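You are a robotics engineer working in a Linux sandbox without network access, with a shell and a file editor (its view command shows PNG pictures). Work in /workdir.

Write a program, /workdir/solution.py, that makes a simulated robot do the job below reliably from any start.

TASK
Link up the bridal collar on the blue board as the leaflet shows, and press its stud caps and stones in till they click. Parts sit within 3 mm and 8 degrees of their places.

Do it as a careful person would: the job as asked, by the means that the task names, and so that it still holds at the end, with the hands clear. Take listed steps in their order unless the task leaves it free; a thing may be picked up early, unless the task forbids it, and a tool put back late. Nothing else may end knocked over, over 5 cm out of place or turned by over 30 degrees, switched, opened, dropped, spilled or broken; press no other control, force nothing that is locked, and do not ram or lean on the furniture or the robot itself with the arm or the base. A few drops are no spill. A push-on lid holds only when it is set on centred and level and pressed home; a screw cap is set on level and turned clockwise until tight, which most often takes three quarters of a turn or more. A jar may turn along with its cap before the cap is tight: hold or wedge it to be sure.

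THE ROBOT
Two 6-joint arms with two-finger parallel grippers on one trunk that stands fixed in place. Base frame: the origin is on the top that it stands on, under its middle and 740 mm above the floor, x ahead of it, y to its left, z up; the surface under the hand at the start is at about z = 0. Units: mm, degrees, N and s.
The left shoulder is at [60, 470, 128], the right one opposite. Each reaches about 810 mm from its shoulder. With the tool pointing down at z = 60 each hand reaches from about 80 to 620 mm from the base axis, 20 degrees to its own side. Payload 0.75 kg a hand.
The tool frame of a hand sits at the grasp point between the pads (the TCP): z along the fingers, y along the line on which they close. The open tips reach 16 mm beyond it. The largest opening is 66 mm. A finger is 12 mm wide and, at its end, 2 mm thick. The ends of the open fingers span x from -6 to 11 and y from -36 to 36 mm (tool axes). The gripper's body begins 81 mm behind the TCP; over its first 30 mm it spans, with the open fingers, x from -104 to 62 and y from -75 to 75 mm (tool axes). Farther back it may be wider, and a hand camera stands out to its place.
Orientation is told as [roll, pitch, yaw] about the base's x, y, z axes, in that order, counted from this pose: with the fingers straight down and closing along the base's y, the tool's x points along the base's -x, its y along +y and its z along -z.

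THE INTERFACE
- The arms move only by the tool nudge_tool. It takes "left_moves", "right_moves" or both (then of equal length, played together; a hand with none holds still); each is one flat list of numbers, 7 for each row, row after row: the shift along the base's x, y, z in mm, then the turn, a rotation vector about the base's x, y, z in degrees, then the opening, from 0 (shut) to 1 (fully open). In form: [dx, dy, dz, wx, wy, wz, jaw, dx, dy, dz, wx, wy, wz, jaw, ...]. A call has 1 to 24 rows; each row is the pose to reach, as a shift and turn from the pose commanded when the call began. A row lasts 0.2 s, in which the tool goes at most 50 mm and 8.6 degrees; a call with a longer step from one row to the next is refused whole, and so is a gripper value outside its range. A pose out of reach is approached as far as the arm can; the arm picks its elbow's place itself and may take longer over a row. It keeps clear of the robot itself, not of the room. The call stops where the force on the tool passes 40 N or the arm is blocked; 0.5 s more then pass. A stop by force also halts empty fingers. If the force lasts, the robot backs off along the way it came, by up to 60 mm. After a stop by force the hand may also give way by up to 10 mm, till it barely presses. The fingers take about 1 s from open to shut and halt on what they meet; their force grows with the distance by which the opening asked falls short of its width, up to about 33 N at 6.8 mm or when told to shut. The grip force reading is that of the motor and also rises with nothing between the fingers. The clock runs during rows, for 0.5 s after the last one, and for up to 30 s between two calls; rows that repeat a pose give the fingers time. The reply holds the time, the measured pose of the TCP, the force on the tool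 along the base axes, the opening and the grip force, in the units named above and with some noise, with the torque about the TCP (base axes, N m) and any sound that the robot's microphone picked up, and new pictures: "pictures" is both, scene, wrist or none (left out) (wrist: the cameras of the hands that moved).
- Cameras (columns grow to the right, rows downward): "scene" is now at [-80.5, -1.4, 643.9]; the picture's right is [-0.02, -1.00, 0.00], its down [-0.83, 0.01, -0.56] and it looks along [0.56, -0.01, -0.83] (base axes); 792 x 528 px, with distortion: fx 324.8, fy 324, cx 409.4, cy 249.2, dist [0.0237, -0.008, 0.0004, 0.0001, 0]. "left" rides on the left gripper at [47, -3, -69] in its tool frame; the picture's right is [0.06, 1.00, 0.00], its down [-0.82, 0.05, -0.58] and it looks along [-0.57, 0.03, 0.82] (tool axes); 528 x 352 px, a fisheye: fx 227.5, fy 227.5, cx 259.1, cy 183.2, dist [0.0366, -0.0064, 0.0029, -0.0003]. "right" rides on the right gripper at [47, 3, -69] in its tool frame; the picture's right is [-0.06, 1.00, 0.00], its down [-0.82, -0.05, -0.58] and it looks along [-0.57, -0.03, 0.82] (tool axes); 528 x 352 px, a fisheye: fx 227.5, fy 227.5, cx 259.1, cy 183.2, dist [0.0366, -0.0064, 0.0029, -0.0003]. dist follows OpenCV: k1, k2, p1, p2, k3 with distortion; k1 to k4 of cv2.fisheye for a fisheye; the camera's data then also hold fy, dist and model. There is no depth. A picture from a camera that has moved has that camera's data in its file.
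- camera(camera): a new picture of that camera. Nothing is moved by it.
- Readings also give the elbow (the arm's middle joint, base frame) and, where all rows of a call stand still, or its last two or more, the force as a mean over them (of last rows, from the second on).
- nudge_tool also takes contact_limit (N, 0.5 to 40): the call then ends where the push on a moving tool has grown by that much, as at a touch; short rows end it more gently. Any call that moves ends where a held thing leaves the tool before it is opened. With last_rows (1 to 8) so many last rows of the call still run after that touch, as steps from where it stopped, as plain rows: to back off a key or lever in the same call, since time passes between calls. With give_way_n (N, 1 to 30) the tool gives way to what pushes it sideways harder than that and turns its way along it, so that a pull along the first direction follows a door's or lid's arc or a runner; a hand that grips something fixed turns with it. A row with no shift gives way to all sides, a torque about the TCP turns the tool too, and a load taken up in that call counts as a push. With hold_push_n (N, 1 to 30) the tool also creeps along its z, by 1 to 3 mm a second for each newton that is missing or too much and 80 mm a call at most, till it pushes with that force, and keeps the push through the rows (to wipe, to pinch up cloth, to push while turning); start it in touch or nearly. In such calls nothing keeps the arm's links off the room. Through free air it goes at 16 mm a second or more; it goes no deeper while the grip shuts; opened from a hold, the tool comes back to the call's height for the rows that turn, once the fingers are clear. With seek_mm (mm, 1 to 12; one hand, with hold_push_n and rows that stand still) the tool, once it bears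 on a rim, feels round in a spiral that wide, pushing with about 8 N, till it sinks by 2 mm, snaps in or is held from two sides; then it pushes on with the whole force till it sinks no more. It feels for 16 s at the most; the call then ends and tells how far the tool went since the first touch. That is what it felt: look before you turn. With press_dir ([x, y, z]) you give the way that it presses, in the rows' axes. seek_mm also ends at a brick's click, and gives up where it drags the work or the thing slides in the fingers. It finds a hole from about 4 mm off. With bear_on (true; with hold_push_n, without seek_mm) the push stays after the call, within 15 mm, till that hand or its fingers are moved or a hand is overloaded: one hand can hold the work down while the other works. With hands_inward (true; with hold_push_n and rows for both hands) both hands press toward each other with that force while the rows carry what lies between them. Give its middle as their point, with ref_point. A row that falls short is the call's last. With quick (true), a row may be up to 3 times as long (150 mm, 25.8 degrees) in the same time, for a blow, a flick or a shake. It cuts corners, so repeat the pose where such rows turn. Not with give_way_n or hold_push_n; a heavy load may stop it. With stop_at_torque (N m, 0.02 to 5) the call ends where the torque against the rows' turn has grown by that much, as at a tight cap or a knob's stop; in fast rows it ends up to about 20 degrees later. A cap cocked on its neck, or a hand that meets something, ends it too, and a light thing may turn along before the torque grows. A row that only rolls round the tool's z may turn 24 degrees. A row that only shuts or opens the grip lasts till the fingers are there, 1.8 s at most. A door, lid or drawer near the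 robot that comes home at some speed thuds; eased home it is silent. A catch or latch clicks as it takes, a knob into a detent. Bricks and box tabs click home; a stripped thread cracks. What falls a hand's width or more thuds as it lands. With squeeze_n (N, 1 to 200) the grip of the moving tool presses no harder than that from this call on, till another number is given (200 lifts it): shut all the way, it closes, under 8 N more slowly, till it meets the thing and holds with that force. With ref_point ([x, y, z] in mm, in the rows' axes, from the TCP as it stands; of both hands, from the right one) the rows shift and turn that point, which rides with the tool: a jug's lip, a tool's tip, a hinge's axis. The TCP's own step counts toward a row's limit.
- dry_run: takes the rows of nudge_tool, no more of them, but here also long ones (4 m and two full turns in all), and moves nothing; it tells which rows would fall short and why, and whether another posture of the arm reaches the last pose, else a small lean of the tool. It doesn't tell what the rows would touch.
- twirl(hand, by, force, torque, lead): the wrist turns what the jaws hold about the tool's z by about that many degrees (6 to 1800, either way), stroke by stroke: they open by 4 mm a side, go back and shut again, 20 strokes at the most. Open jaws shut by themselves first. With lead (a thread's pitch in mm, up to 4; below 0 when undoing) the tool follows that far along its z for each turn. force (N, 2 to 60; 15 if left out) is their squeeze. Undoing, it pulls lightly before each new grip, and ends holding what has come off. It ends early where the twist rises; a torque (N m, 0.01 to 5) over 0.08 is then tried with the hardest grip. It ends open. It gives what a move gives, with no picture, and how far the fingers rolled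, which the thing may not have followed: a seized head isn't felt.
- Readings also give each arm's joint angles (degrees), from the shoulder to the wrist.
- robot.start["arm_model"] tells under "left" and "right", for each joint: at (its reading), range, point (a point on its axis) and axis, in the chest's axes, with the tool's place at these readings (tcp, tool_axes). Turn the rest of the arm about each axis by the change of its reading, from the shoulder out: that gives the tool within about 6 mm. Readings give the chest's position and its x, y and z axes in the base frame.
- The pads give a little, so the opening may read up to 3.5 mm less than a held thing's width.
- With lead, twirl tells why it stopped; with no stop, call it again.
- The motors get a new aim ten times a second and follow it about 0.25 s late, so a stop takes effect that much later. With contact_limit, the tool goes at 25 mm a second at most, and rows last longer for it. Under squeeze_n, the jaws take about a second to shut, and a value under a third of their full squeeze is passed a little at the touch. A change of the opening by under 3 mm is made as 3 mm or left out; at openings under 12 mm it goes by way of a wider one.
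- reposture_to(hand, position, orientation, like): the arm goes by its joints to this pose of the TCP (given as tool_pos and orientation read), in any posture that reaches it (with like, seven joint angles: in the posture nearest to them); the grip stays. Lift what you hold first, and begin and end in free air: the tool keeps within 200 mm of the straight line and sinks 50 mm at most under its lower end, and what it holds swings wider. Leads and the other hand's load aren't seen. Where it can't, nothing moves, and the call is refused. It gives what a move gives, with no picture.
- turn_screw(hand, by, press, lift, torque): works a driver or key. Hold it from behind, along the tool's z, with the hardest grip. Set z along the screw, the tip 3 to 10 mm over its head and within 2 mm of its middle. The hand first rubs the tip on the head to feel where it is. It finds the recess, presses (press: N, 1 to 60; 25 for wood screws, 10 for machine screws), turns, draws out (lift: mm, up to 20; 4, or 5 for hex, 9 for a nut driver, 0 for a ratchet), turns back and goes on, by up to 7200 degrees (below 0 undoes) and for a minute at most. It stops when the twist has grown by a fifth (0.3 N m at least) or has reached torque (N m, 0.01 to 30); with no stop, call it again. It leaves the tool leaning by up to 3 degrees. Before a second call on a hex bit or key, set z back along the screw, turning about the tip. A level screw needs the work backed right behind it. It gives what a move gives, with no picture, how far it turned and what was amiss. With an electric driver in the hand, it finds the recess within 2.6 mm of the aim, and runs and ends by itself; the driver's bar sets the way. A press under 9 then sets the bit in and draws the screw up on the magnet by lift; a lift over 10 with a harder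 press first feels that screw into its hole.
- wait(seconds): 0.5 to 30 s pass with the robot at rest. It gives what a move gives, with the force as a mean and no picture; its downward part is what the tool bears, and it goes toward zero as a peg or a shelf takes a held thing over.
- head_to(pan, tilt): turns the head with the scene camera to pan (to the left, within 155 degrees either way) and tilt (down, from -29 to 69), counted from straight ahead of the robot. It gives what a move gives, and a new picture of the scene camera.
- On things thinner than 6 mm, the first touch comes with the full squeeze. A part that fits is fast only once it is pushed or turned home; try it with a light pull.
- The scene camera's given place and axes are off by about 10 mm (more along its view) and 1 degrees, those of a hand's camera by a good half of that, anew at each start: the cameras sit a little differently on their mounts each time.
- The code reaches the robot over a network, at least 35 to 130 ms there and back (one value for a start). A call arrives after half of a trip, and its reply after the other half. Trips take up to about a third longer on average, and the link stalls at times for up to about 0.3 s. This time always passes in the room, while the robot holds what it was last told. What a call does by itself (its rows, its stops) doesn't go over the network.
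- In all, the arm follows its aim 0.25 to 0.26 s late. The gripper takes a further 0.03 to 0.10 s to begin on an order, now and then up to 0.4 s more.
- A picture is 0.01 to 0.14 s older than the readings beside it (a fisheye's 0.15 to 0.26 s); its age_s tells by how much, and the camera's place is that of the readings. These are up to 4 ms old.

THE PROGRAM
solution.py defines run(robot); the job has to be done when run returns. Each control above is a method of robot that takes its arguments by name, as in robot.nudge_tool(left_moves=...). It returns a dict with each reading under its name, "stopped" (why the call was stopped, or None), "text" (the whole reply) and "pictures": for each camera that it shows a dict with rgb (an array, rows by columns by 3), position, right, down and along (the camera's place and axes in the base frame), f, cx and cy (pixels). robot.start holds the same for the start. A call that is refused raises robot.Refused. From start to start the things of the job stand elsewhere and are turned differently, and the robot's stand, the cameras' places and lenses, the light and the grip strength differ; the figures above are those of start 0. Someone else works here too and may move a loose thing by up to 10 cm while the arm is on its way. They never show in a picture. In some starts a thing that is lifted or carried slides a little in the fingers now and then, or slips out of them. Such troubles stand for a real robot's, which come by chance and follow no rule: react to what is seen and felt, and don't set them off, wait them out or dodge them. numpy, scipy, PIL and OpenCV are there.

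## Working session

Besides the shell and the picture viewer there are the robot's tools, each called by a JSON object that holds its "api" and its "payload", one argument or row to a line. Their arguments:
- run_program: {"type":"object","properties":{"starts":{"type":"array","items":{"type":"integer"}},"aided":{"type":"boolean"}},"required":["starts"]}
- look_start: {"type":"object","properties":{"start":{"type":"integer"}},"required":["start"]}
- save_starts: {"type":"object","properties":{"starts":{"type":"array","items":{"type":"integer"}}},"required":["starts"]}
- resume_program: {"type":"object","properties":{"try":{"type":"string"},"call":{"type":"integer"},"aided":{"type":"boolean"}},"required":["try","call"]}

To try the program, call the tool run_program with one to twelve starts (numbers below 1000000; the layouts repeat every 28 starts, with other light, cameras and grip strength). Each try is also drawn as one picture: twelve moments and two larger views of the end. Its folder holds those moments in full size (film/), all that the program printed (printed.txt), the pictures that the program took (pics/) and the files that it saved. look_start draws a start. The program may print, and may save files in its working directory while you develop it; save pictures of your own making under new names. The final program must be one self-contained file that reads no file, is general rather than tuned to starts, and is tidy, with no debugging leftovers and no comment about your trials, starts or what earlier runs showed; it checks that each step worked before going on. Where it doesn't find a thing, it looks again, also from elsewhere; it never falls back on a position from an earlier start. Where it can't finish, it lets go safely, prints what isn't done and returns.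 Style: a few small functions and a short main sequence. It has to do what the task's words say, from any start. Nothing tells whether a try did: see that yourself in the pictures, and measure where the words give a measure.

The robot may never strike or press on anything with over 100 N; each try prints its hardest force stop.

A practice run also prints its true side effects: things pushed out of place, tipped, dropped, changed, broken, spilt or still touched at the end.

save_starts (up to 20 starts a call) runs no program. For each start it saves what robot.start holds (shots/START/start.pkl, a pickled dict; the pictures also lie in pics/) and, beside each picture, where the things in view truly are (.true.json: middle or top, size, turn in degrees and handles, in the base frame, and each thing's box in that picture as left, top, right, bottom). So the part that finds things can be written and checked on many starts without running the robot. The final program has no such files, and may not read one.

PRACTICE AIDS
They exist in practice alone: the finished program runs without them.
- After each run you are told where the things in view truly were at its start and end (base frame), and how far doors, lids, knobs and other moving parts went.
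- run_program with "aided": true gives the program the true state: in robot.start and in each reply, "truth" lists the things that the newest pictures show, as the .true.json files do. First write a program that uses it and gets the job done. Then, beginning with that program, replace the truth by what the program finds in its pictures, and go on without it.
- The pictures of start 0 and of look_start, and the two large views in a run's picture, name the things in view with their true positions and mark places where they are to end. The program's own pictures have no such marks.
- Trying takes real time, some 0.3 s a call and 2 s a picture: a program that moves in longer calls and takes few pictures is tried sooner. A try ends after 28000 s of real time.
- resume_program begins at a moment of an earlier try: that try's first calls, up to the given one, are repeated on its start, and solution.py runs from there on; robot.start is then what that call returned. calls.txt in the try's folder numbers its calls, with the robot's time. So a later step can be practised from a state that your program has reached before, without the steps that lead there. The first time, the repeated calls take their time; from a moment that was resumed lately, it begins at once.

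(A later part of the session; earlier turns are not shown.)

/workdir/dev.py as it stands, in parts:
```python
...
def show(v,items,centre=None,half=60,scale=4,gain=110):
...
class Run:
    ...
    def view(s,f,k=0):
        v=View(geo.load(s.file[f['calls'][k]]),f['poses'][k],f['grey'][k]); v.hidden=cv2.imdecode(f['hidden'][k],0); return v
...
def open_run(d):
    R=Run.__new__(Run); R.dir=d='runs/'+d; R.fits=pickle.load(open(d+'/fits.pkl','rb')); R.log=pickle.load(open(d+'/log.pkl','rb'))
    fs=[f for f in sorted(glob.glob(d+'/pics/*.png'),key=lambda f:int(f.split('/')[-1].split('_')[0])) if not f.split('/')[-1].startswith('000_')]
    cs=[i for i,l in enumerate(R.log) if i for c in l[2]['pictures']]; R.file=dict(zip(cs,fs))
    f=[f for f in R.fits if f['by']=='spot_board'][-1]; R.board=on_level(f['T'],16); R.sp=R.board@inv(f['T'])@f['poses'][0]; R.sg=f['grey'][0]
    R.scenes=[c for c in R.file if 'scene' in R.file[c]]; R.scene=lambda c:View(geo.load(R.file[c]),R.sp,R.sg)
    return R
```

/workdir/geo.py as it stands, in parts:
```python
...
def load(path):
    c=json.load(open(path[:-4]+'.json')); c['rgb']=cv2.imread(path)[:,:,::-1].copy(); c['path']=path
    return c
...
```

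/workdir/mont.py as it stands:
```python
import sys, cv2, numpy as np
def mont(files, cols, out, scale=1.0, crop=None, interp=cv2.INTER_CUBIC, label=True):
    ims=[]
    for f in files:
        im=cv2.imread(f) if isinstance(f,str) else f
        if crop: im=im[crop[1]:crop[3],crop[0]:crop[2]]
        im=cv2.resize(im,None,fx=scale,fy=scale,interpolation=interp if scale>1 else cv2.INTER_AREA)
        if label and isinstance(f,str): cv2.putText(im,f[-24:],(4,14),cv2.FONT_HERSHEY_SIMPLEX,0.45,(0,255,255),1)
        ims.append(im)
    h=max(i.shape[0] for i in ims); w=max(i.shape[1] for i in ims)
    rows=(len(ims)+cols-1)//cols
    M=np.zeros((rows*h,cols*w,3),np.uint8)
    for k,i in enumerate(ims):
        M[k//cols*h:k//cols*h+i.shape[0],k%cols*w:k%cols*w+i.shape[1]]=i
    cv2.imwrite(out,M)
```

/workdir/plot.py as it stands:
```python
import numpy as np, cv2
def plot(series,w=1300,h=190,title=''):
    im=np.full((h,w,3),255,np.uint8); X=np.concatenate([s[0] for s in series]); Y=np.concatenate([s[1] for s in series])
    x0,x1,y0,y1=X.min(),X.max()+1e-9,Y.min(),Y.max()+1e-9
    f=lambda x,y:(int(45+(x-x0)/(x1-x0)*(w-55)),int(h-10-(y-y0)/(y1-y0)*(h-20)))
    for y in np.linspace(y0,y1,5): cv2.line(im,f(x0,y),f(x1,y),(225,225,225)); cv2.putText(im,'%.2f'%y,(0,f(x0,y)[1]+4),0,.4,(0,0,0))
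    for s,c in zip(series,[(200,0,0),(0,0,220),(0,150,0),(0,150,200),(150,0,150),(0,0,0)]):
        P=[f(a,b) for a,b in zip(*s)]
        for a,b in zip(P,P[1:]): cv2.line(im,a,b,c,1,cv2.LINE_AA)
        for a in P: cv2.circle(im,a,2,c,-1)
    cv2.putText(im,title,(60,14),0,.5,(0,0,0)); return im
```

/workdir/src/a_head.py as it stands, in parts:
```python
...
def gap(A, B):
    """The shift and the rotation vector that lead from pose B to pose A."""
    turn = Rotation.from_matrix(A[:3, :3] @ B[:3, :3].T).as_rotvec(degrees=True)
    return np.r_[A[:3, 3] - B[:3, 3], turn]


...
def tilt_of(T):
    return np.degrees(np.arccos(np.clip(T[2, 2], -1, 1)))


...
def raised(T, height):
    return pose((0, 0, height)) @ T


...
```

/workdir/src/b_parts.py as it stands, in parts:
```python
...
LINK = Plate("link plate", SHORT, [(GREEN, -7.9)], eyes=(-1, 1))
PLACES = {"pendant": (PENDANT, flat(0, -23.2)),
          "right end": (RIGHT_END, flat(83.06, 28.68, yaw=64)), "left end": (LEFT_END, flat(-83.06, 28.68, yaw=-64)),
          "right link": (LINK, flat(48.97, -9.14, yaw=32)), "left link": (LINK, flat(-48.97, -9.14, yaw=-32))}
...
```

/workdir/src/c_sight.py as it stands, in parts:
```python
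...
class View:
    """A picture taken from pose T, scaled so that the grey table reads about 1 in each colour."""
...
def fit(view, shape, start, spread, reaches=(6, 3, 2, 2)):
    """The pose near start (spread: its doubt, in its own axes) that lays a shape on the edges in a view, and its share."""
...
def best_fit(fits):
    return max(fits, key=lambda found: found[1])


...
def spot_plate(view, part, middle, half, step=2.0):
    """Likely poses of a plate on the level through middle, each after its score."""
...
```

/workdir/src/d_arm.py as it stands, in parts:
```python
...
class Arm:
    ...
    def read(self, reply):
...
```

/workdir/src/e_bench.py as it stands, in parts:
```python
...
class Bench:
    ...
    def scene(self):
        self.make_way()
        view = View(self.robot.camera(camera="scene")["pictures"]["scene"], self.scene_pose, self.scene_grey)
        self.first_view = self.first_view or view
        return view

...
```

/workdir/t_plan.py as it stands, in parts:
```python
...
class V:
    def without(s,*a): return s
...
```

{"api": "run_program", "payload": {
  "starts": [2,16,11,7,21,24],
  "aided": true
}}

```text
start 2: the program ran to its end; ended at 1006 s after 553 calls; force stops 0; side effects: none; picture: runs/032_start2/film.png
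truly, at the start (base frame, mm): long pendant plate middle [47.0, 126.0, 6.0], turned 161.0 degrees; left end plate middle [495.0, 305.0, 5.0], turned -98.0 degrees; right end plate middle [367.0, 168.0, 5.0], turned -3.0 degrees; link plate middle [91.0, 319.0, 4.0], turned -125.0 degrees; link plate middle [219.0, 250.0, 4.0], turned -70.0 degrees; stud cap middle [230.0, -201.0, 6.0], turned -25.0 degrees; stud cap middle [301.0, -404.0, 6.0], turned 103.0 degrees; stud cap middle [411.0, -144.0, 6.0], turned 149.0 degrees; stud cap middle [293.0, -268.0, 6.0], turned -24.0 degrees; red cabochon middle [171.0, -295.0, 8.0], turned -93.0 degrees; white cabochon middle [194.0, -223.0, 7.0], turned -93.0 degrees; white cabochon middle [402.0, -376.0, 7.0], turned 2.0 degrees; green cabochon middle [30.0, -181.0, 8.0], turned 150.0 degrees; green cabochon middle [248.0, -312.0, 8.0], turned -2.0 degrees; blue cabochon middle [365.0, -317.0, 8.0], turned 152.0 degrees; blue cabochon middle [87.0, -107.0, 8.0], turned 178.0 degrees
truly, at the end (base frame, mm): long pendant plate middle [197.0, -30.0, 22.0], turned -89.0 degrees; left end plate middle [292.0, 66.0, 21.0], turned -154.0 degrees; right end plate middle [291.0, -126.0, 21.0], turned -27.0 degrees; link plate middle [267.0, -114.0, 28.0], turned -52.0 degrees; link plate middle [231.0, -85.0, 21.0], turned -57.0 degrees; stud cap middle [230.0, -201.0, 6.0], turned -25.0 degrees; stud cap middle [301.0, -404.0, 6.0], turned 103.0 degrees; stud cap middle [411.0, -144.0, 6.0], turned 149.0 degrees; stud cap middle [293.0, -268.0, 6.0], turned -24.0 degrees; red cabochon middle [171.0, -295.0, 8.0], turned -93.0 degrees; white cabochon middle [194.0, -223.0, 7.0], turned -93.0 degrees; white cabochon middle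 [402.0, -376.0, 7.0], turned 2.0 degrees; green cabochon middle [30.0, -181.0, 8.0], turned 150.0 degrees; green cabochon middle [248.0, -312.0, 8.0], turned -2.0 degrees; blue cabochon middle [365.0, -317.0, 8.0], turned 152.0 degrees; blue cabochon middle [87.0, -107.0, 8.0], turned 178.0 degrees
[61] INJECT pendant plate rim
[68] TROUBLE the pendant does not lie flat on its mark
[143] INJECT right end plate over
[145] TROUBLE injected
[201] INJECT left end plate rim
[207] TROUBLE the left end does not lie flat on its mark
[270] INJECT link plate over
[272] TROUBLE injected
[315] REPLY t=499.8 ['the right tool went since the first touch: [-0.9, 1.2, -4.5]', 'stopped in row 2 (right hand): it sank and bears again, or is held from two sides; the commanded pose is now the measured one']
[346] TROUBLE the link plate was not found
[376] TROUBLE the link plate was not found
[405] TROUBLE the link plate was not found
[434] TROUBLE the link plate was not found
[463] TROUBLE the link plate was not found
[492] TROUBLE the link plate was not found
[521] TROUBLE the link plate was not found
[550] TROUBLE the link plate was not found
Not done: lay the left link
cpu 143.2

start 16: the program ran to its end; ended at 467 s after 300 calls; force stops 0; side effects: none; picture: runs/032_start16/film.png
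truly, at the start (base frame, mm): long pendant plate middle [281.0, 117.0, 6.0], turned -87.0 degrees; left end plate middle [489.0, 229.0, 5.0], turned -78.0 degrees; right end plate middle [353.0, 249.0, 5.0], turned 139.0 degrees; link plate middle [127.0, 278.0, 4.0], turned 44.0 degrees; link plate middle [237.0, 211.0, 4.0], turned -94.0 degrees; stud cap middle [268.0, -339.0, 6.0], turned -23.0 degrees; stud cap middle [446.0, -230.0, 6.0], turned 56.0 degrees; stud cap middle [329.0, -457.0, 6.0], turned -4.0 degrees; stud cap middle [76.0, -309.0, 6.0], turned 28.0 degrees; red cabochon middle [232.0, -478.0, 8.0], turned 110.0 degrees; white cabochon middle [145.0, -185.0, 7.0], turned -23.0 degrees; white cabochon middle [291.0, -373.0, 7.0], turned 18.0 degrees; green cabochon middle [384.0, -247.0, 8.0], turned 91.0 degrees; green cabochon middle [50.0, -189.0, 8.0], turned 49.0 degrees; blue cabochon middle [376.0, -420.0, 8.0], turned 31.0 degrees; blue cabochon middle [288.0, -435.0, 8.0], turned 31.0 degrees
truly, at the end (base frame, mm): long pendant plate middle [247.0, -80.0, 22.0], turned -90.0 degrees; left end plate middle [341.0, 17.0, 21.0], turned -154.0 degrees; right end plate middle [341.0, -176.0, 21.0], turned -26.0 degrees; link plate middle [281.0, -135.0, 20.0], turned -58.0 degrees; link plate middle [281.0, -24.0, 20.0], turned -123.0 degrees; stud cap middle [268.0, -339.0, 6.0], turned -23.0 degrees; stud cap middle [446.0, -230.0, 6.0], turned 56.0 degrees; stud cap middle [329.0, -457.0, 6.0], turned -4.0 degrees; stud cap middle [76.0, -309.0, 6.0], turned 28.0 degrees; red cabochon middle [232.0, -478.0, 8.0], turned 110.0 degrees; white cabochon middle [145.0, -185.0, 7.0], turned -23.0 degrees; white cabochon middle [291.0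, -373.0, 7.0], turned 18.0 degrees; green cabochon middle [384.0, -247.0, 8.0], turned 91.0 degrees; green cabochon middle [50.0, -189.0, 8.0], turned 49.0 degrees; blue cabochon middle [376.0, -420.0, 8.0], turned 31.0 degrees; blue cabochon middle [288.0, -435.0, 8.0], turned 31.0 degrees
[83] REPLY t=146.6 ['the right tool went since the first touch: [-0.9, -0.8, -3.1]']
[121] INJECT right end plate rim
[145] INJECT left end plate rim
[151] TROUBLE the left end does not lie flat on its mark
[228] INJECT link plate rim
[236] TROUBLE the right link does not lie flat on its mark
[288] INJECT link plate rim
The collar is done.
cpu 30.3

start 11: the program ran to its end; ended at 509 s after 322 calls; force stops 0; side effects: none; picture: runs/032_start11/film.png
truly, at the start (base frame, mm): long pendant plate middle [244.0, 137.0, 6.0], turned -71.0 degrees; left end plate middle [491.0, 269.0, 5.0], turned -63.0 degrees; right end plate middle [365.0, 165.0, 5.0], turned -62.0 degrees; link plate middle [179.0, 325.0, 4.0], turned -179.0 degrees; link plate middle [243.0, 253.0, 4.0], turned 3.0 degrees; stud cap middle [424.0, -336.0, 6.0], turned 1.0 degrees; stud cap middle [592.0, -364.0, 6.0], turned 108.0 degrees; stud cap middle [264.0, -319.0, 6.0], turned -80.0 degrees; stud cap middle [351.0, -279.0, 6.0], turned 29.0 degrees; red cabochon middle [401.0, -266.0, 8.0], turned -15.0 degrees; white cabochon middle [302.0, -288.0, 7.0], turned -119.0 degrees; white cabochon middle [447.0, -394.0, 7.0], turned 38.0 degrees; green cabochon middle [515.0, -333.0, 8.0], turned -64.0 degrees; green cabochon middle [153.0, 70.0, 8.0], turned 115.0 degrees; blue cabochon middle [120.0, -342.0, 8.0], turned -162.0 degrees; blue cabochon middle [404.0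, -396.0, 8.0], turned 154.0 degrees
truly, at the end (base frame, mm): long pendant plate middle [247.0, -80.0, 22.0], turned -90.0 degrees; left end plate middle [342.0, 17.0, 21.0], turned -154.0 degrees; right end plate middle [341.0, -176.0, 21.0], turned -27.0 degrees; link plate middle [282.0, -135.0, 20.0], turned -58.0 degrees; link plate middle [282.0, -24.0, 20.0], turned -122.0 degrees; stud cap middle [424.0, -336.0, 6.0], turned 1.0 degrees; stud cap middle [592.0, -364.0, 6.0], turned 108.0 degrees; stud cap middle [264.0, -319.0, 6.0], turned -80.0 degrees; stud cap middle [351.0, -279.0, 6.0], turned 29.0 degrees; red cabochon middle [401.0, -266.0, 8.0], turned -15.0 degrees; white cabochon middle [302.0, -288.0, 7.0], turned -119.0 degrees; white cabochon middle [447.0, -394.0, 7.0], turned 38.0 degrees; green cabochon middle [515.0, -333.0, 8.0], turned -64.0 degrees; green cabochon middle [153.0, 70.0, 8.0], turned 115.0 degrees; blue cabochon middle [120.0, -342.0, 8.0], turned -162.0 degrees; blue cabochon middle [404.0, -396.0, 8.0], turned 154.0 degrees
[76] INJECT pendant plate over
[78] TROUBLE injected
[131] INJECT right end plate over
[133] TROUBLE injected
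[184] INJECT left end plate rim
[190] TROUBLE the left end does not lie flat on its mark
[251] INJECT link plate rim
[272] INJECT link plate rim
[282] TROUBLE the left link does not lie flat on its mark
The collar is done.
cpu 32.0

start 7: the program ran to its end; ended at 961 s after 511 calls; force stops 0; side effects: none; picture: runs/032_start7/film.png
truly, at the start (base frame, mm): long pendant plate middle [183.0, 138.0, 6.0], turned 140.0 degrees; left end plate middle [505.0, 304.0, 5.0], turned 66.0 degrees; right end plate middle [377.0, 190.0, 5.0], turned -82.0 degrees; link plate middle [192.0, 259.0, 4.0], turned -114.0 degrees; link plate middle [307.0, 320.0, 4.0], turned -20.0 degrees; stud cap middle [125.0, -161.0, 6.0], turned -150.0 degrees; stud cap middle [289.0, -271.0, 6.0], turned 96.0 degrees; stud cap middle [429.0, -197.0, 6.0], turned 123.0 degrees; stud cap middle [356.0, -267.0, 6.0], turned 111.0 degrees; red cabochon middle [294.0, -226.0, 8.0], turned -115.0 degrees; white cabochon middle [420.0, -297.0, 7.0], turned -51.0 degrees; white cabochon middle [160.0, -185.0, 7.0], turned -129.0 degrees; green cabochon middle [346.0, -325.0, 8.0], turned 42.0 degrees; green cabochon middle [181.0, -406.0, 8.0], turned -137.0 degrees; blue cabochon middle [480.0, -315.0, 8.0], turned 139.0 degrees; blue cabochon middle [233.0, -213.0, 8.0], turned 36.0 degrees
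truly, at the end (base frame, mm): long pendant plate middle [247.0, -30.0, 22.0], turned -90.0 degrees; left end plate middle [342.0, 66.0, 21.0], turned -154.0 degrees; right end plate middle [341.0, -127.0, 21.0], turned -26.0 degrees; link plate middle [280.0, -85.0, 20.0], turned -59.0 degrees; link plate middle [263.0, -27.0, 28.0], turned -124.0 degrees; stud cap middle [125.0, -161.0, 6.0], turned -150.0 degrees; stud cap middle [289.0, -271.0, 6.0], turned 96.0 degrees; stud cap middle [429.0, -197.0, 6.0], turned 123.0 degrees; stud cap middle [356.0, -267.0, 6.0], turned 111.0 degrees; red cabochon middle [294.0, -226.0, 8.0], turned -115.0 degrees; white cabochon middle [420.0, -297.0, 7.0], turned -51.0 degrees; white cabochon middle [160.0, -185.0, 7.0], turned -129.0 degrees; green cabochon middle [346.0, -325.0, 8.0], turned 42.0 degrees; green cabochon middle [181.0, -406.0, 8.0], turned -137.0 degrees; blue cabochon middle [480.0, -315.0, 8.0], turned 139.0 degrees; blue cabochon middle [233.0, -213.0, 8.0], turned 36.0 degrees
[65] INJECT pendant plate hover
[67] TROUBLE injected
[137] INJECT right end plate hover
[139] TROUBLE injected
[175] INJECT left end plate over
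[177] TROUBLE injected
[251] INJECT link plate over
[253] TROUBLE injected
[292] TROUBLE the link plate was not found
[328] TROUBLE the link plate was not found
[364] TROUBLE the link plate was not found
[400] TROUBLE the link plate was not found
[436] TROUBLE the link plate was not found
[472] TROUBLE the link plate was not found
[508] TROUBLE the link plate was not found
Not done: lay the left link
cpu 141.6

start 21: the program ran to its end; ended at 528 s after 349 calls; force stops 0; side effects: none; picture: runs/032_start21/film.png
truly, at the start (base frame, mm): long pendant plate middle [275.0, 128.0, 6.0], turned 75.0 degrees; left end plate middle [583.0, 170.0, 5.0], turned 49.0 degrees; right end plate middle [394.0, 138.0, 5.0], turned -95.0 degrees; link plate middle [37.0, 111.0, 4.0], turned 29.0 degrees; link plate middle [114.0, -44.0, 4.0], turned 124.0 degrees; stud cap middle [356.0, -412.0, 6.0], turned 162.0 degrees; stud cap middle [240.0, -391.0, 6.0], turned 132.0 degrees; stud cap middle [527.0, -362.0, 6.0], turned 147.0 degrees; stud cap middle [353.0, -456.0, 6.0], turned 32.0 degrees; red cabochon middle [332.0, -241.0, 8.0], turned -84.0 degrees; white cabochon middle [347.0, -497.0, 7.0], turned -116.0 degrees; white cabochon middle [200.0, -390.0, 7.0], turned 80.0 degrees; green cabochon middle [507.0, -414.0, 8.0], turned 165.0 degrees; green cabochon middle [329.0, -312.0, 8.0], turned 137.0 degrees; blue cabochon middle [256.0, -329.0, 8.0], turned 75.0 degrees; blue cabochon middle [20.0, -332.0, 8.0], turned 82.0 degrees
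truly, at the end (base frame, mm): long pendant plate middle [247.0, -80.0, 22.0], turned -90.0 degrees; left end plate middle [342.0, 16.0, 21.0], turned -156.0 degrees; right end plate middle [341.0, -178.0, 21.0], turned -27.0 degrees; link plate middle [280.0, -136.0, 20.0], turned -59.0 degrees; link plate middle [281.0, -24.0, 20.0], turned -121.0 degrees; stud cap middle [356.0, -412.0, 6.0], turned 162.0 degrees; stud cap middle [240.0, -391.0, 6.0], turned 132.0 degrees; stud cap middle [527.0, -362.0, 6.0], turned 147.0 degrees; stud cap middle [353.0, -456.0, 6.0], turned 32.0 degrees; red cabochon middle [332.0, -241.0, 8.0], turned -84.0 degrees; white cabochon middle [347.0, -497.0, 7.0], turned -116.0 degrees; white cabochon middle [200.0, -390.0, 7.0], turned 80.0 degrees; green cabochon middle [507.0, -414.0, 8.0], turned 165.0 degrees; green cabochon middle [329.0, -312.0, 8.0], turned 137.0 degrees; blue cabochon middle [256.0, -329.0, 8.0], turned 75.0 degrees; blue cabochon middle [20.0, -332.0, 8.0], turned 82.0 degrees
[84] INJECT pendant plate over
[86] TROUBLE injected
[140] INJECT right end plate over
[142] TROUBLE injected
[188] INJECT left end plate hover
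[190] TROUBLE injected
[256] INJECT link plate hover
[258] TROUBLE injected
[301] INJECT link plate over
[303] TROUBLE injected
[338] REPLY t=514.0 ['the right tool went since the first touch: [-1.8, 0.4, -7.9]', 'stopped in row 2 (right hand): it sank and bears again, or is held from two sides; the commanded pose is now the measured one']
The collar is done.
cpu 33.4

start 24: the program ran to its end; ended at 534 s after 340 calls; force stops 0; side effects: none; picture: runs/032_start24/film.png
truly, at the start (base frame, mm): long pendant plate middle [139.0, 54.0, 6.0], turned -45.0 degrees; left end plate middle [461.0, 114.0, 5.0], turned -109.0 degrees; right end plate middle [346.0, 88.0, 5.0], turned -79.0 degrees; link plate middle [106.0, 179.0, 4.0], turned 87.0 degrees; link plate middle [214.0, 183.0, 4.0], turned -66.0 degrees; stud cap middle [398.0, -116.0, 6.0], turned -117.0 degrees; stud cap middle [184.0, -379.0, 6.0], turned 124.0 degrees; stud cap middle [302.0, -488.0, 6.0], turned 138.0 degrees; stud cap middle [190.0, -471.0, 6.0], turned -100.0 degrees; red cabochon middle [406.0, -238.0, 8.0], turned -54.0 degrees; white cabochon middle [399.0, -179.0, 7.0], turned -29.0 degrees; white cabochon middle [258.0, -570.0, 7.0], turned 4.0 degrees; green cabochon middle [283.0, -437.0, 8.0], turned 143.0 degrees; green cabochon middle [51.0, -251.0, 8.0], turned -121.0 degrees; blue cabochon middle [306.0, -343.0, 8.0], turned 62.0 degrees; blue cabochon middle [112.0, -164.0, 8.0], turned 7.0 degrees
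truly, at the end (base frame, mm): long pendant plate middle [198.0, -130.0, 22.0], turned -91.0 degrees; left end plate middle [291.0, -34.0, 21.0], turned -157.0 degrees; right end plate middle [291.0, -227.0, 21.0], turned -26.0 degrees; link plate middle [231.0, -185.0, 20.0], turned -58.0 degrees; link plate middle [230.0, -74.0, 20.0], turned -117.0 degrees; stud cap middle [398.0, -116.0, 6.0], turned -117.0 degrees; stud cap middle [184.0, -379.0, 6.0], turned 124.0 degrees; stud cap middle [302.0, -488.0, 6.0], turned 138.0 degrees; stud cap middle [190.0, -471.0, 6.0], turned -100.0 degrees; red cabochon middle [406.0, -238.0, 8.0], turned -54.0 degrees; white cabochon middle [399.0, -179.0, 7.0], turned -29.0 degrees; white cabochon middle [258.0, -570.0, 7.0], turned 4.0 degrees; green cabochon middle [283.0, -437.0, 8.0], turned 143.0 degrees; green cabochon middle [51.0, -251.0, 8.0], turned -121.0 degrees; blue cabochon middle [306.0, -343.0, 8.0], turned 62.0 degrees; blue cabochon middle [112.0, -164.0, 8.0], turned 7.0 degrees
[63] INJECT pendant plate over
[65] TROUBLE injected
[140] INJECT right end plate over
[142] TROUBLE injected
[198] INJECT left end plate rim
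[204] TROUBLE the left end does not lie flat on its mark
[225] REPLY t=357.9 ['the right tool went since the first touch: [-2.1, -0.8, -4.9]', 'stopped in row 2 (right hand): it sank and bears again, or is held from two sides; the commanded pose is now the measured one']
[267] INJECT link plate hover
[269] TROUBLE injected
The collar is done.
cpu 33.0
```

```bash
cd /workdir && cat pic.py dev.py && sed -n '/^\[27[0-9]\]/,/^\[346\]/p' runs/032_start2/notes.txt | cut -c1-220
```

```text
# python pic.py out cols scale run:call[:crop x,y,half] ...
exec(open('dev.py').read())
ims=[];RS={}
for a in sys.argv[4:]:
    p=a.split(':'); R=RS.get(p[0]) or RS.setdefault(p[0],Run(p[0])); im=cv2.imread(R.file[int(p[1])])
    if len(p)>2:
        x,y,h=map(int,p[2].split(',')); im=cv2.resize(im[max(y-h,0):y+h,max(x-h*3//2,0):x+h*3//2],(528,352),interpolation=cv2.INTER_CUBIC)
    elif im.shape[1]>528: im=cv2.resize(im,(528,352),interpolation=cv2.INTER_AREA)
    cv2.putText(im,a,(3,13),0,.45,(0,255,255)); ims.append(im)
mont(ims,int(sys.argv[2]),sys.argv[1],float(sys.argv[3]))
import geo, json, time, sys, glob, pickle
for f in 'a_head b_parts c_sight d_arm'.split(): exec(open(f'src/{f}.py').read())
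from mont import mont
from plot import plot
np.set_printoptions(precision=2,suppress=True,linewidth=200)
SH={p.name:p for p in (PENDANT,LEFT_END,RIGHT_END,LINK,CAP,WHITE,RED,BLUE,GREEN)}; SH.update(line=MARKS,blue=FELT_EDGE,dark=finger_edges(66))
def show(v,items,centre=None,half=60,scale=4,gain=110):
    im=np.clip(v.rgb*gain,0,255).astype(np.uint8); im[...,2][v.hidden>0]//=2
    im=cv2.resize(im,None,fx=scale,fy=scale,interpolation=cv2.INTER_CUBIC)
    for k,(shape,T) in enumerate(items):
        P=shape if isinstance(shape,np.ndarray) else shape.outline(carry(inv(T),v.T[:3,3]))[0]
        for u in v.pixels(carry(T,P)): cv2.circle(im,tuple(((u+.5)*scale-.5).round().astype(int)),1,[(255,0,255),(0,255,255),(255,255,255)][k%3],-1)
    if centre is not None:
        im=cv2.getRectSubPix(im,(2*half*scale,)*2,tuple(float(round(a)) for a in (v.pixels(centre)+.5)*scale))
    return im[:,:,::-1].copy()
class Run:
    def __init__(s,n):
        s.dir=min(glob.glob(f'runs/{n}*'),key=len); s.log=pickle.load(open(s.dir+'/log.pkl','rb')); s.fits=pickle.load(open(s.dir+'/fits.pkl','rb'))
        fs=[f for f in sorted(glob.glob(s.dir+'/pics/*.png'),key=lambda f:int(f.split('/')[-1].split('_')[0])) if not f.split('/')[-1].startswith('000_')]
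        cs=[i for i,l in enumerate(s.log) if i for c in l[2]['pictures']]; s.file=dict(zip(cs,fs))
    def view(s,f,k=0):
        v=View(geo.load(s.file[f['calls'][k]]),f['poses'][k],f['grey'][k]); v.hidden=cv2.imdecode(f['hidden'][k],0); return v
    def tile(s,f,half=None,size=300):
        sh=SH[f['shape']]; half=half or (30 if isinstance(sh,Round) else 100); v=s.view(f,-1)
        im=show(v,[(sh,f['T'])],carry(f['T'],(0,0,6) if isinstance(sh,Round) else (0,-15,0)),half,max(1,round(size/2/half))); im=cv2.resize(im,(size,size),interpolation=cv2.INTER_AREA)
        cv2.putText(im,'%d %s %.2f'%(f['calls'][-1],f['by'],f['share']),(3,13),0,.45,(0,255,255)); return im
    def joints(s,side):
        class R: start=dict(s.log[0][2],pictures={side:s.log[0][2]['pictures'][side]})
        A=Arm(R,side); C=A.forward(A.q)@pose(TOOL_POINT); out=[]
        for i,(name,kw,r) in enumerate(s.log):
            if side+'_moves' in kw:
                for m in np.array(kw[side+'_moves']).reshape(-1,7):
                    T=C.copy(); T[:3,:3]=pose(turn=m[3:6])[:3,:3]@C[:3,:3]; T[:3,3]+=m[:3]
                C=T; A.read(r); out.append((i,A.inverse(C@pose(-TOOL_POINT)),A.q.copy(),r))
                if r['stopped']: C=A.forward(A.q)@pose(TOOL_POINT)
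        return A,out
def open_run(d):
    R=Run.__new__(Run); R.dir=d='runs/'+d; R.fits=pickle.load(open(d+'/fits.pkl','rb')); R.log=pickle.load(open(d+'/log.pkl','rb'))
    fs=[f for f in sorted(glob.glob(d+'/pics/*.png'),key=lambda f:int(f.split('/')[-1].split('_')[0])) if not f.split('/')[-1].startswith('000_')]
    cs=[i for i,l in enumerate(R.log) if i for c in l[2]['pictures']]; R.file=dict(zip(cs,fs))
    f=[f for f in R.fits if f['by']=='spot_board'][-1]; R.board=on_level(f['T'],16); R.sp=R.board@inv(f['T'])@f['poses'][0]; R.sg=f['grey'][0]
    R.scenes=[c for c in R.file if 'scene' in R.file[c]]; R.scene=lambda c:View(geo.load(R.file[c]),R.sp,R.sg)
    return R
[270] in hand link plate [ 0.09 -0.13 -0.21  0.36 -0.68  0.05] 0.9 20.7
[270] refresh pendant [ 0.41 -0.59 -0.01  0.02  0.02  0.14] 0.87
[270] refresh right end [ 0.55  0.03 -0.16  0.07  0.09 -0.16] 0.92
[270] refresh left end [0. 0. 0. 0. 0. 0.] 0.0
[270] board in [ 0.73 -0.57 -0.05 -0.01 -0.   -0.13] 0.63
[270] studs apart 51.97
[270] INJECT link plate over
[272] TROUBLE injected
[277] studs apart 51.97
[277] plan link plate right 0.69 lean 0.0 direct
[279] loose link plate []
[281] loose link plate [(np.float64(0.88), 234.0, 259.0, 0.0)]
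[281] plan link plate left 5.69 lean 0.0 relay
[283] loose link plate [(np.float64(0.99), 234.0, 258.0, 0.0)]
[283] measure link plate [233.69 257.75  -0.96   0.87  -0.55 -69.23] 0.99 0.97
[283] plan link plate left 5.87 lean 0.0 relay
[285] measure link plate [233.63 257.58  -1.     1.04  -0.42 -69.19] 0.96 1.05
[287] at grasp [-0.55 -0.1  -0.55 -0.22 -0.12 -0.03]
[288] in hand link plate [ 0.22 -0.26  0.61 -0.32 -0.08  0.02] 0.95 20.7
[293] in hand link plate [-0.06  0.08  0.15  0.15 -0.21  0.16] 0.92 20.7
[297] plan link plate right 0.26 lean 0.0 direct
[300] loose link plate [(np.float64(0.99), 207.0, 33.0, 16.0)]
[300] measure link plate [207.02  32.59  15.12   0.54  -0.52 -89.22] 0.99 0.68
[300] plan link plate right 0.39 lean 0.0 direct
[302] measure link plate [207.42  32.31  15.33   0.41  -0.71 -89.35] 0.95 0.74
[304] at grasp [-0.37  1.81  0.32  0.28  0.08  0.12]
[305] in hand link plate [-0.13  0.18  0.03  0.11  0.   -0.23] 0.95 20.7
[309] in hand link plate [ 0.07 -0.17 -0.12  0.07 -1.75 -0.21] 0.83 20.7
[309] refresh pendant [ 0.09 -0.01 -0.    0.    0.01 -0.15] 0.88
[309] refresh right end [ 0.03  0.06 -0.14  0.02  0.1  -0.03] 0.58
[309] refresh left end [0. 0. 0. 0. 0. 0.] 0.0
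[309] board in [ 0.89 -0.55 -0.06 -0.01 -0.   -0.14] 0.55
[309] studs apart 51.95
[313] land [0. 0.] [ 1.68  0.73  5.05  0.29 -0.08 -0.05] [ 1.5  0.4 11.4]
[314] land [0. 0.] [ 1.72  0.93  5.05  0.33 -0.17 -0.05] [ 1.6 -0.4 13.3]
[315] REPLY t=499.8 ['the right tool went since the first touch: [-0.9, 1.2, -4.5]', 'stopped in row 2 (right hand): it sank and bears again, or is held from two sides; the commanded pose is now the measured one']
[315] land [0. 0.] [ 0.74  2.04  0.77 -0.29  0.01  0.04] [-0.2 -0.6  1.6]
[319] measure link plate [250.68 -74.72  17.13   0.62  -1.57 -55.98] 0.89 1.62
[319] board in [ 0.52 -0.69 -0.02 -0.   -0.   -0.01] 0.58
[319] laid right link [ 0.48  0.55  1.13 -0.2  -1.6   1.  ]
[319] studs apart 53.69
[321] loose link plate []
[322] loose link plate []
[323] loose link plate []
[325] loose link plate []
[327] loose link plate []
[329] loose link plate []
[331] loose link plate []
[334] loose link plate []
[336] loose link plate []
[338] loose link plate []
[340] loose link plate []
[343] loose link plate []
[346] loose link plate []
```

```bash
cd /workdir && sed -n '/^\[25[0-9]\]/,/^\[292\]/p' runs/032_start7/notes.txt | cut -c1-220
```

```text
[251] in hand link plate [ 0.02  0.18  0.16  0.39 -0.53  0.2 ] 0.95 21.1
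[251] refresh pendant [-0.23  0.38  0.03 -0.06  0.03  0.12] 0.84
[251] refresh right end [0. 0. 0. 0. 0. 0.] 0.0
[251] refresh left end [-0.13 -0.12 -0.01  0.    0.03 -0.07] 0.86
[251] refresh right link [0. 0. 0. 0. 0. 0.] 0.0
[251] board in [-0.16  0.27 -0.   -0.   -0.    0.  ] 0.14
[251] studs apart 51.89
[251] INJECT link plate over
[253] TROUBLE injected
[259] studs apart 51.89
[259] plan link plate right 29.4 lean 0.0 direct
[261] loose link plate []
[263] loose link plate []
[264] loose link plate []
[265] loose link plate []
[267] loose link plate []
[269] loose link plate []
[271] loose link plate []
[273] loose link plate []
[276] loose link plate []
[278] loose link plate []
[280] loose link plate []
[282] loose link plate []
[285] loose link plate []
[287] loose link plate []
[290] loose link plate []
[292] loose link plate []
```

```bash
cd /workdir && python pic.py v/a.png 3 1 032_start2:279 032_start2:281:410,330,60 032_start2:322:410,330,60 032_start7:261 032_start7:263:410,280,60 032_start7:251; cat t18.py
```

```text
exec(open('dev.py').read())
import warnings; warnings.simplefilter('ignore')
ims=[]
for n,calls,names in (('031_start2',(219,221),3),('031_start16',(238,240,283,311),3)):
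    R=open_run(n); laid=[(p,R.board@m) for p,m in list(PLACES.values())[:names]]
    if n.endswith('16'): laid2=laid+[(LINK,R.board@PLACES['right link'][1])]
    for c in calls:
        L=laid if c<280 else laid2
        f=[f for f in R.fits if f['calls'][0]==c][0]; v=R.view(f).without(L)
        H=sorted(spot_plate(v,LINK,(*R.board[:2,3],16),130),key=lambda h:-h[0])
        print(n,c,[(round(s,2),gap(T,np.eye(4))[[0,1,5]].round()) for s,T in H[:3]])
        if 'scene' in R.file[c] or not H: continue
        T=H[0][1]
        o=[fit(v,LINK,T,(3,3,2,2,2,3))]+[fit(v,LINK,raised(T,z),(4,4,4,8,8,4),(10,6,3,2,2)) for z in (0,4,8)]
        for S,s in o: print('     ',gap(S,np.eye(4))[:3],round(tilt_of(S),1),round(s,2))
        tr=[(t['centre'],t['tilt']) for t in R.log[c][2]['truth'] if 'link' in t['name']]; print('   ',tr)
        ims.append(show(v,[(LINK,best_fit(o)[0])],T[:3,3],90,2))
mont(ims,4,'v/a.png',1)
```

View /workdir/v/a.png

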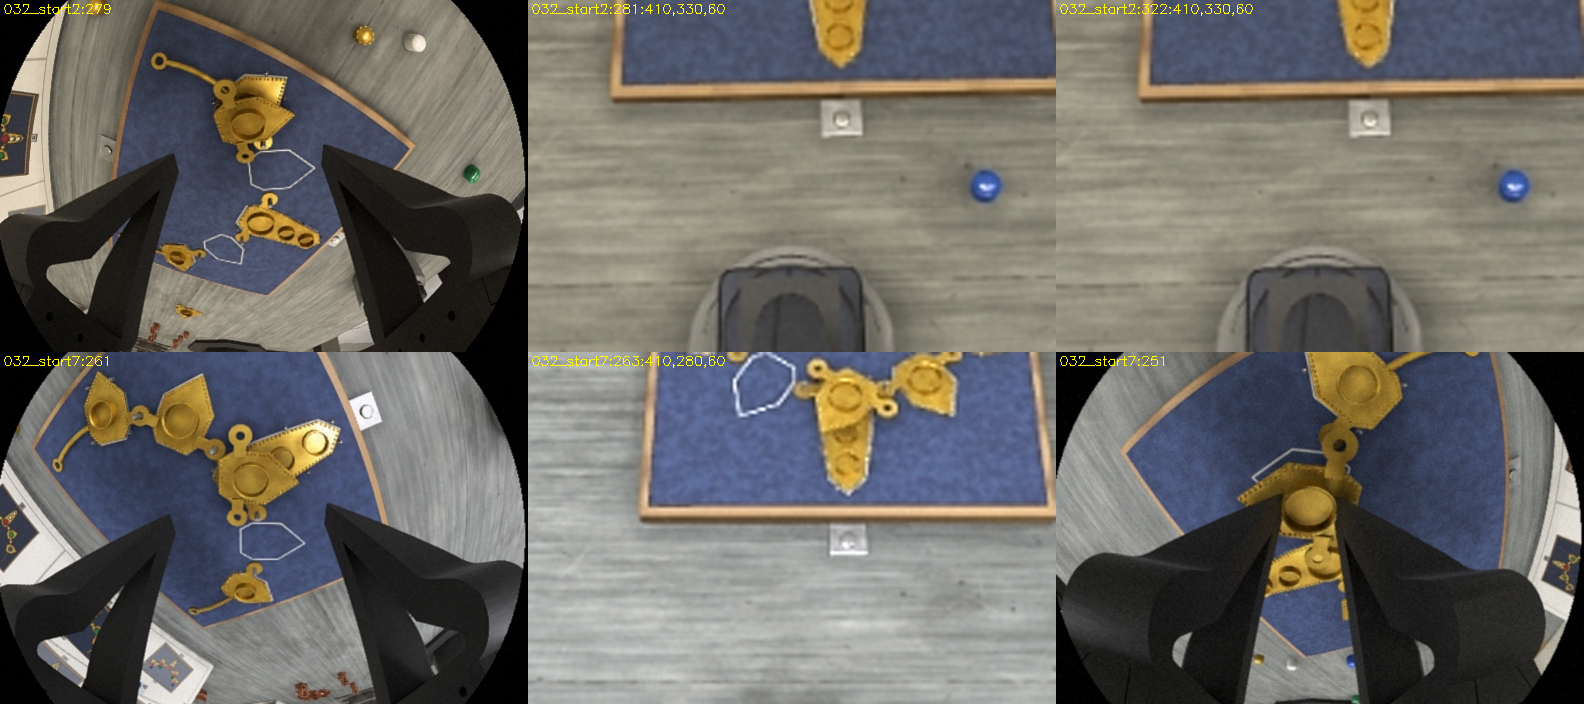

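```bash
cd /workdir && cat > t19.py <<'EOF'
exec(open('dev.py').read())
import warnings; warnings.simplefilter('ignore')
ims=[]
for n,calls,names in (('032_start2',(279,281),3),('032_start7',(261,263),4),('031_start2',(219,221),3),('031_start16',(238,240),3)):
    R=open_run(n); L=[(p,R.board@m) for p,m in list(PLACES.values())[:names]]
    for c in calls:
        F=[f for f in R.fits if f['calls'][0]==c]
        if F: v=R.view(F[0]); v.hidden=v.hidden*0+View(geo.load(R.file[c]),v.T).hidden
        elif 'scene' in R.file[c]: v=R.scene(c)
        else: print('no fit',n,c); continue
        v=v.without(L)
        H=sorted(spot_plate(v,LINK,(*R.board[:2,3],16),130),key=lambda h:-h[0])
        print(n,c,[(round(s,2),gap(T,np.eye(4))[[0,1,5]].round()) for s,T in H[:3]])
        tr=[(t['centre'],t['tilt'],t.get('turn')) for t in R.log[c][2]['truth'] if 'link' in t['name']]; print('   ',tr)
        if not H: continue
        T=H[0][1]
        o=[fit(v,LINK,T,(3,3,2,2,2,3))]+[fit(v,LINK,raised(T,z),(4,4,4,8,8,4),(10,6,3,2,2)) for z in (0,4,8)]
        for S,s in o: print('     ',gap(S,np.eye(4))[:3],round(tilt_of(S),1),round(s,2))
        ims.append(cv2.resize(show(v,[(LINK,best_fit(o)[0])],T[:3,3],90 if 'scene' not in R.file[c] else 45,2),(360,360)))
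mont(ims,4,'v/a.png',1)
EOF
python t19.py
```

```text
032_start2 279 [(np.float64(0.73), array([ 287., -102.,  -54.])), (np.float64(0.1), array([278.,  61., -43.])), (np.float64(0.0), array([ 190.,  -28., -102.]))]
    [([268.0, -114.0, 28.0], 15, None), ([219.0, 250.0, 4.0], 0, None)]
      [ 286.46 -102.42   14.46] 1.7 0.71
      [ 288.09 -102.67   23.13] 14.2 0.98
      [ 288.28 -103.08   24.42] 15.0 0.93
      [ 288.32 -103.22   24.8 ] 15.2 0.95
032_start2 281 [(np.float64(0.24), array([ 278., -103., -138.])), (np.float64(0.11), array([ 332., -122.,   95.])), (np.float64(0.07), array([328.,  72.,  88.]))]
    [([268.0, -114.0, 28.0], 15, None), ([219.0, 250.0, 4.0], 0, None)]
      [ 277.48 -102.24   15.77] 0.1 0.23
      [ 277.36 -102.13   15.44] 0.5 0.2
      [ 276.53 -101.91   18.93] 1.4 0.23
      [ 275.21 -101.6    22.13] 2.4 0.24
032_start7 261 [(np.float64(0.17), array([318.,  56.,  66.])), (np.float64(0.12), array([277., -29., 142.])), (np.float64(0.11), array([376.,  62.,  89.]))]
    [([280.0, -85.0, 20.0], 0, None), ([263.0, -27.0, 28.0], 0, None)]
      [318.54  57.83  16.98] 0.5 0.14
      [318.69  56.89  17.25] 2.3 0.17
      [319.53  55.47  20.12] 1.4 0.24
      [318.5   54.62  22.43] 4.2 0.24
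032_start7 263 [(np.float64(0.18), array([280., -27., 155.])), (np.float64(0.17), array([ 334., -133., -108.])), (np.float64(0.12), array([ 377., -131.,   90.]))]
    [([280.0, -85.0, 20.0], 0, None), ([263.0, -27.0, 28.0], 0, None)]
      [281.74 -27.46  16.54] 0.2 0.21
      [281.48 -27.52  17.07] 1.8 0.2
      [280.05 -27.35  20.17] 1.3 0.17
      [278.63 -27.24  23.28] 1.8 0.17
031_start2 219 [(np.float64(0.84), array([248., -72., -55.])), (np.float64(0.02), array([191., -26., -90.])), (np.float64(0.0), array([281.,  60., -42.]))]
    [([228.0, -83.0, 26.0], 14, None), ([219.0, 250.0, 4.0], 0, None)]
      [247.75 -71.3   16.06] 0.6 0.62
      [248.32 -72.05  23.51] 12.1 0.88
      [248.32 -72.33  24.32] 13.1 0.94
      [248.32 -72.45  24.75] 13.5 0.95
031_start2 221 [(np.float64(0.91), array([253., -73., -63.])), (np.float64(0.12), array([ 332., -121.,   91.])), (np.float64(0.06), array([326.,  72.,  91.]))]
    [([228.0, -83.0, 26.0], 14, None), ([219.0, 250.0, 4.0], 0, None)]
      [252.8  -73.54  16.67] 1.8 0.89
      [252.56 -73.37  17.69] 9.1 0.98
      [251.01 -73.04  20.63] 8.7 0.98
      [249.48 -72.68  23.56] 8.4 1.0
031_start16 238 [(np.float64(0.97), array([326.,  21., -61.])), (np.float64(0.26), array([ 179., -102.,   72.])), (np.float64(0.0), array([ 193., -192.,  -42.]))]
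    [([316.0, 22.0, 26.0], 16, None), ([237.0, 211.0, 4.0], 0, None)]
      [325.39  22.16  15.69] 1.0 0.45
      [325.96  20.67  22.47] 16.1 0.97
      [325.95  20.41  23.15] 16.5 0.96
      [325.95  20.24  23.58] 16.9 0.96
031_start16 240 [(np.float64(0.08), array([ 369., -182.,   90.])), (np.float64(0.05), array([371.,   9.,  90.])), (np.float64(0.0), array([ 233.,  -88., -102.]))]
    [([316.0, 22.0, 26.0], 16, None), ([237.0, 211.0, 4.0], 0, None)]
      [ 369.55 -182.75   16.13] 0.1 0.09
      [ 369.22 -182.81   16.06] 0.3 0.09
      [ 369.8  -181.63   20.04] 0.6 0.12
      [ 368.67 -180.79   22.92] 2.4 0.14
```

```bash
cd /workdir && cat > t20.py <<'EOF'
exec(open('dev.py').read())
R=open_run('032_start2')
for f in R.fits:
    if f['calls'][0]==279: print(f['by'],gap(f['start'],np.eye(4))[[0,1,2,5]],gap(f['T'],np.eye(4))[[0,1,2,5]],round(tilt_of(f['T']),1),round(f['share'],2))
print([gap(R.board@m,np.eye(4))[[0,1,5]] for p,m in PLACES.values()])
EOF
python t20.py; grep -h "left the\|leaves\|slipped\|no longer" runs/02[2-9]*/notes.txt | cut -c1-200 | head -30
```

```text
spot_plate [ 334.74  -29.19    0.   -132.  ] [ 334.74  -29.19    0.   -132.  ] 0.0 0.0
spot_plate [216.74 -29.19   0.   132.  ] [216.74 -29.19   0.   132.  ] 0.0 0.0
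spot_plate [264.74 -89.19   0.    78.  ] [264.39 -89.99  -1.92  77.58] 0.7 0.21
spot_plate [ 204.74 -111.19    0.   -156.  ] [ 204.74 -111.19    0.   -156.  ] 0.0 0.0
spot_plate [ 364.74 -183.19    0.    138.  ] [ 364.74 -183.19    0.    138.  ] 0.0 0.0
spot_plate [ 208.74 -113.19   16.   -150.  ] [ 208.74 -113.19   16.   -150.  ] 0.0 0.0
spot_plate [ 286.74 -101.19   16.    -54.  ] [ 286.88 -101.61   18.05  -52.65] 10.7 0.8
spot_plate [ 334.74  -29.19   16.   -126.  ] [ 334.74  -29.19   16.   -126.  ] 0.0 0.0
spot_plate [ 214.74  -31.19   16.   -132.  ] [ 214.74  -31.19   16.   -132.  ] 0.0 0.0
spot_plate [ 364.74 -179.19   16.    138.  ] [ 364.74 -179.19   16.    138.  ] 0.0 0.0
spot_plate [ 328.74 -185.19   16.    -60.  ] [ 328.74 -185.19   16.    -60.  ] 0.0 0.0
[array([235.28, -26.55, -88.99]), array([ 288.62, -108.68,  -24.99]), array([ 285.68,   57.41, -152.99]), array([250.2 , -75.27, -56.99]), array([ 248.47,   22.66, -120.99])]
[116] REPLY t=188.8 ['stopped in row 15 (left hand): the held thing left the tool; the commanded pose is now the measured one']
[116] TROUBLE the left arm was stopped: stopped in row 15 (left hand): the held thing left the tool; the commanded pose is now the measured one
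[257] TROUBLE the stud cap is no longer there
[130] TROUBLE the left end plate is no longer there
[272] REPLY t=424.7 ['stopped in row 1 (right hand): the held thing left the tool; the commanded pose is now the measured one']
[272] TROUBLE the right arm was stopped: stopped in row 1 (right hand): the held thing left the tool; the commanded pose is now the measured one
[76] TROUBLE the right end plate is no longer there
[390] TROUBLE the green stone is no longer there
[593] TROUBLE the white stone is no longer there
[608] TROUBLE the white stone is no longer there
[116] TROUBLE the left end plate is no longer there
[54] TROUBLE the pendant plate is no longer there
[77] TROUBLE the right end plate is no longer there
[181] TROUBLE the link plate is no longer there
[147] TROUBLE the left end plate is no longer there
[312] TROUBLE the white stone is no longer there
[314] TROUBLE the white stone is no longer there
[333] TROUBLE the white stone is no longer there
[74] TROUBLE the right end plate is no longer there
[83] REPLY t=146.5 ['stopped in row 7 (left hand): the held thing left the tool; the commanded pose is now the measured one']
[83] TROUBLE the left arm was stopped: stopped in row 7 (left hand): the held thing left the tool; the commanded pose is now the measured one
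[162] REPLY t=371.5 ['stopped in row 3 (left hand): the held thing left the tool; the commanded pose is now the measured one']
[162] TROUBLE the left arm was stopped: stopped in row 3 (left hand): the held thing left the tool; the commanded pose is now the measured one
[179] TROUBLE the pendant plate is no longer there
[188] REPLY t=310.4 ['stopped in row 1 (right hand): the held thing left the tool; the commanded pose is now the measured one']
[188] TROUBLE the right arm was stopped: stopped in row 1 (right hand): the held thing left the tool; the commanded pose is now the measured one
[306] TROUBLE the stud cap is no longer there
[381] TROUBLE the white stone is no longer there
[393] TROUBLE the white stone is no longer there
```

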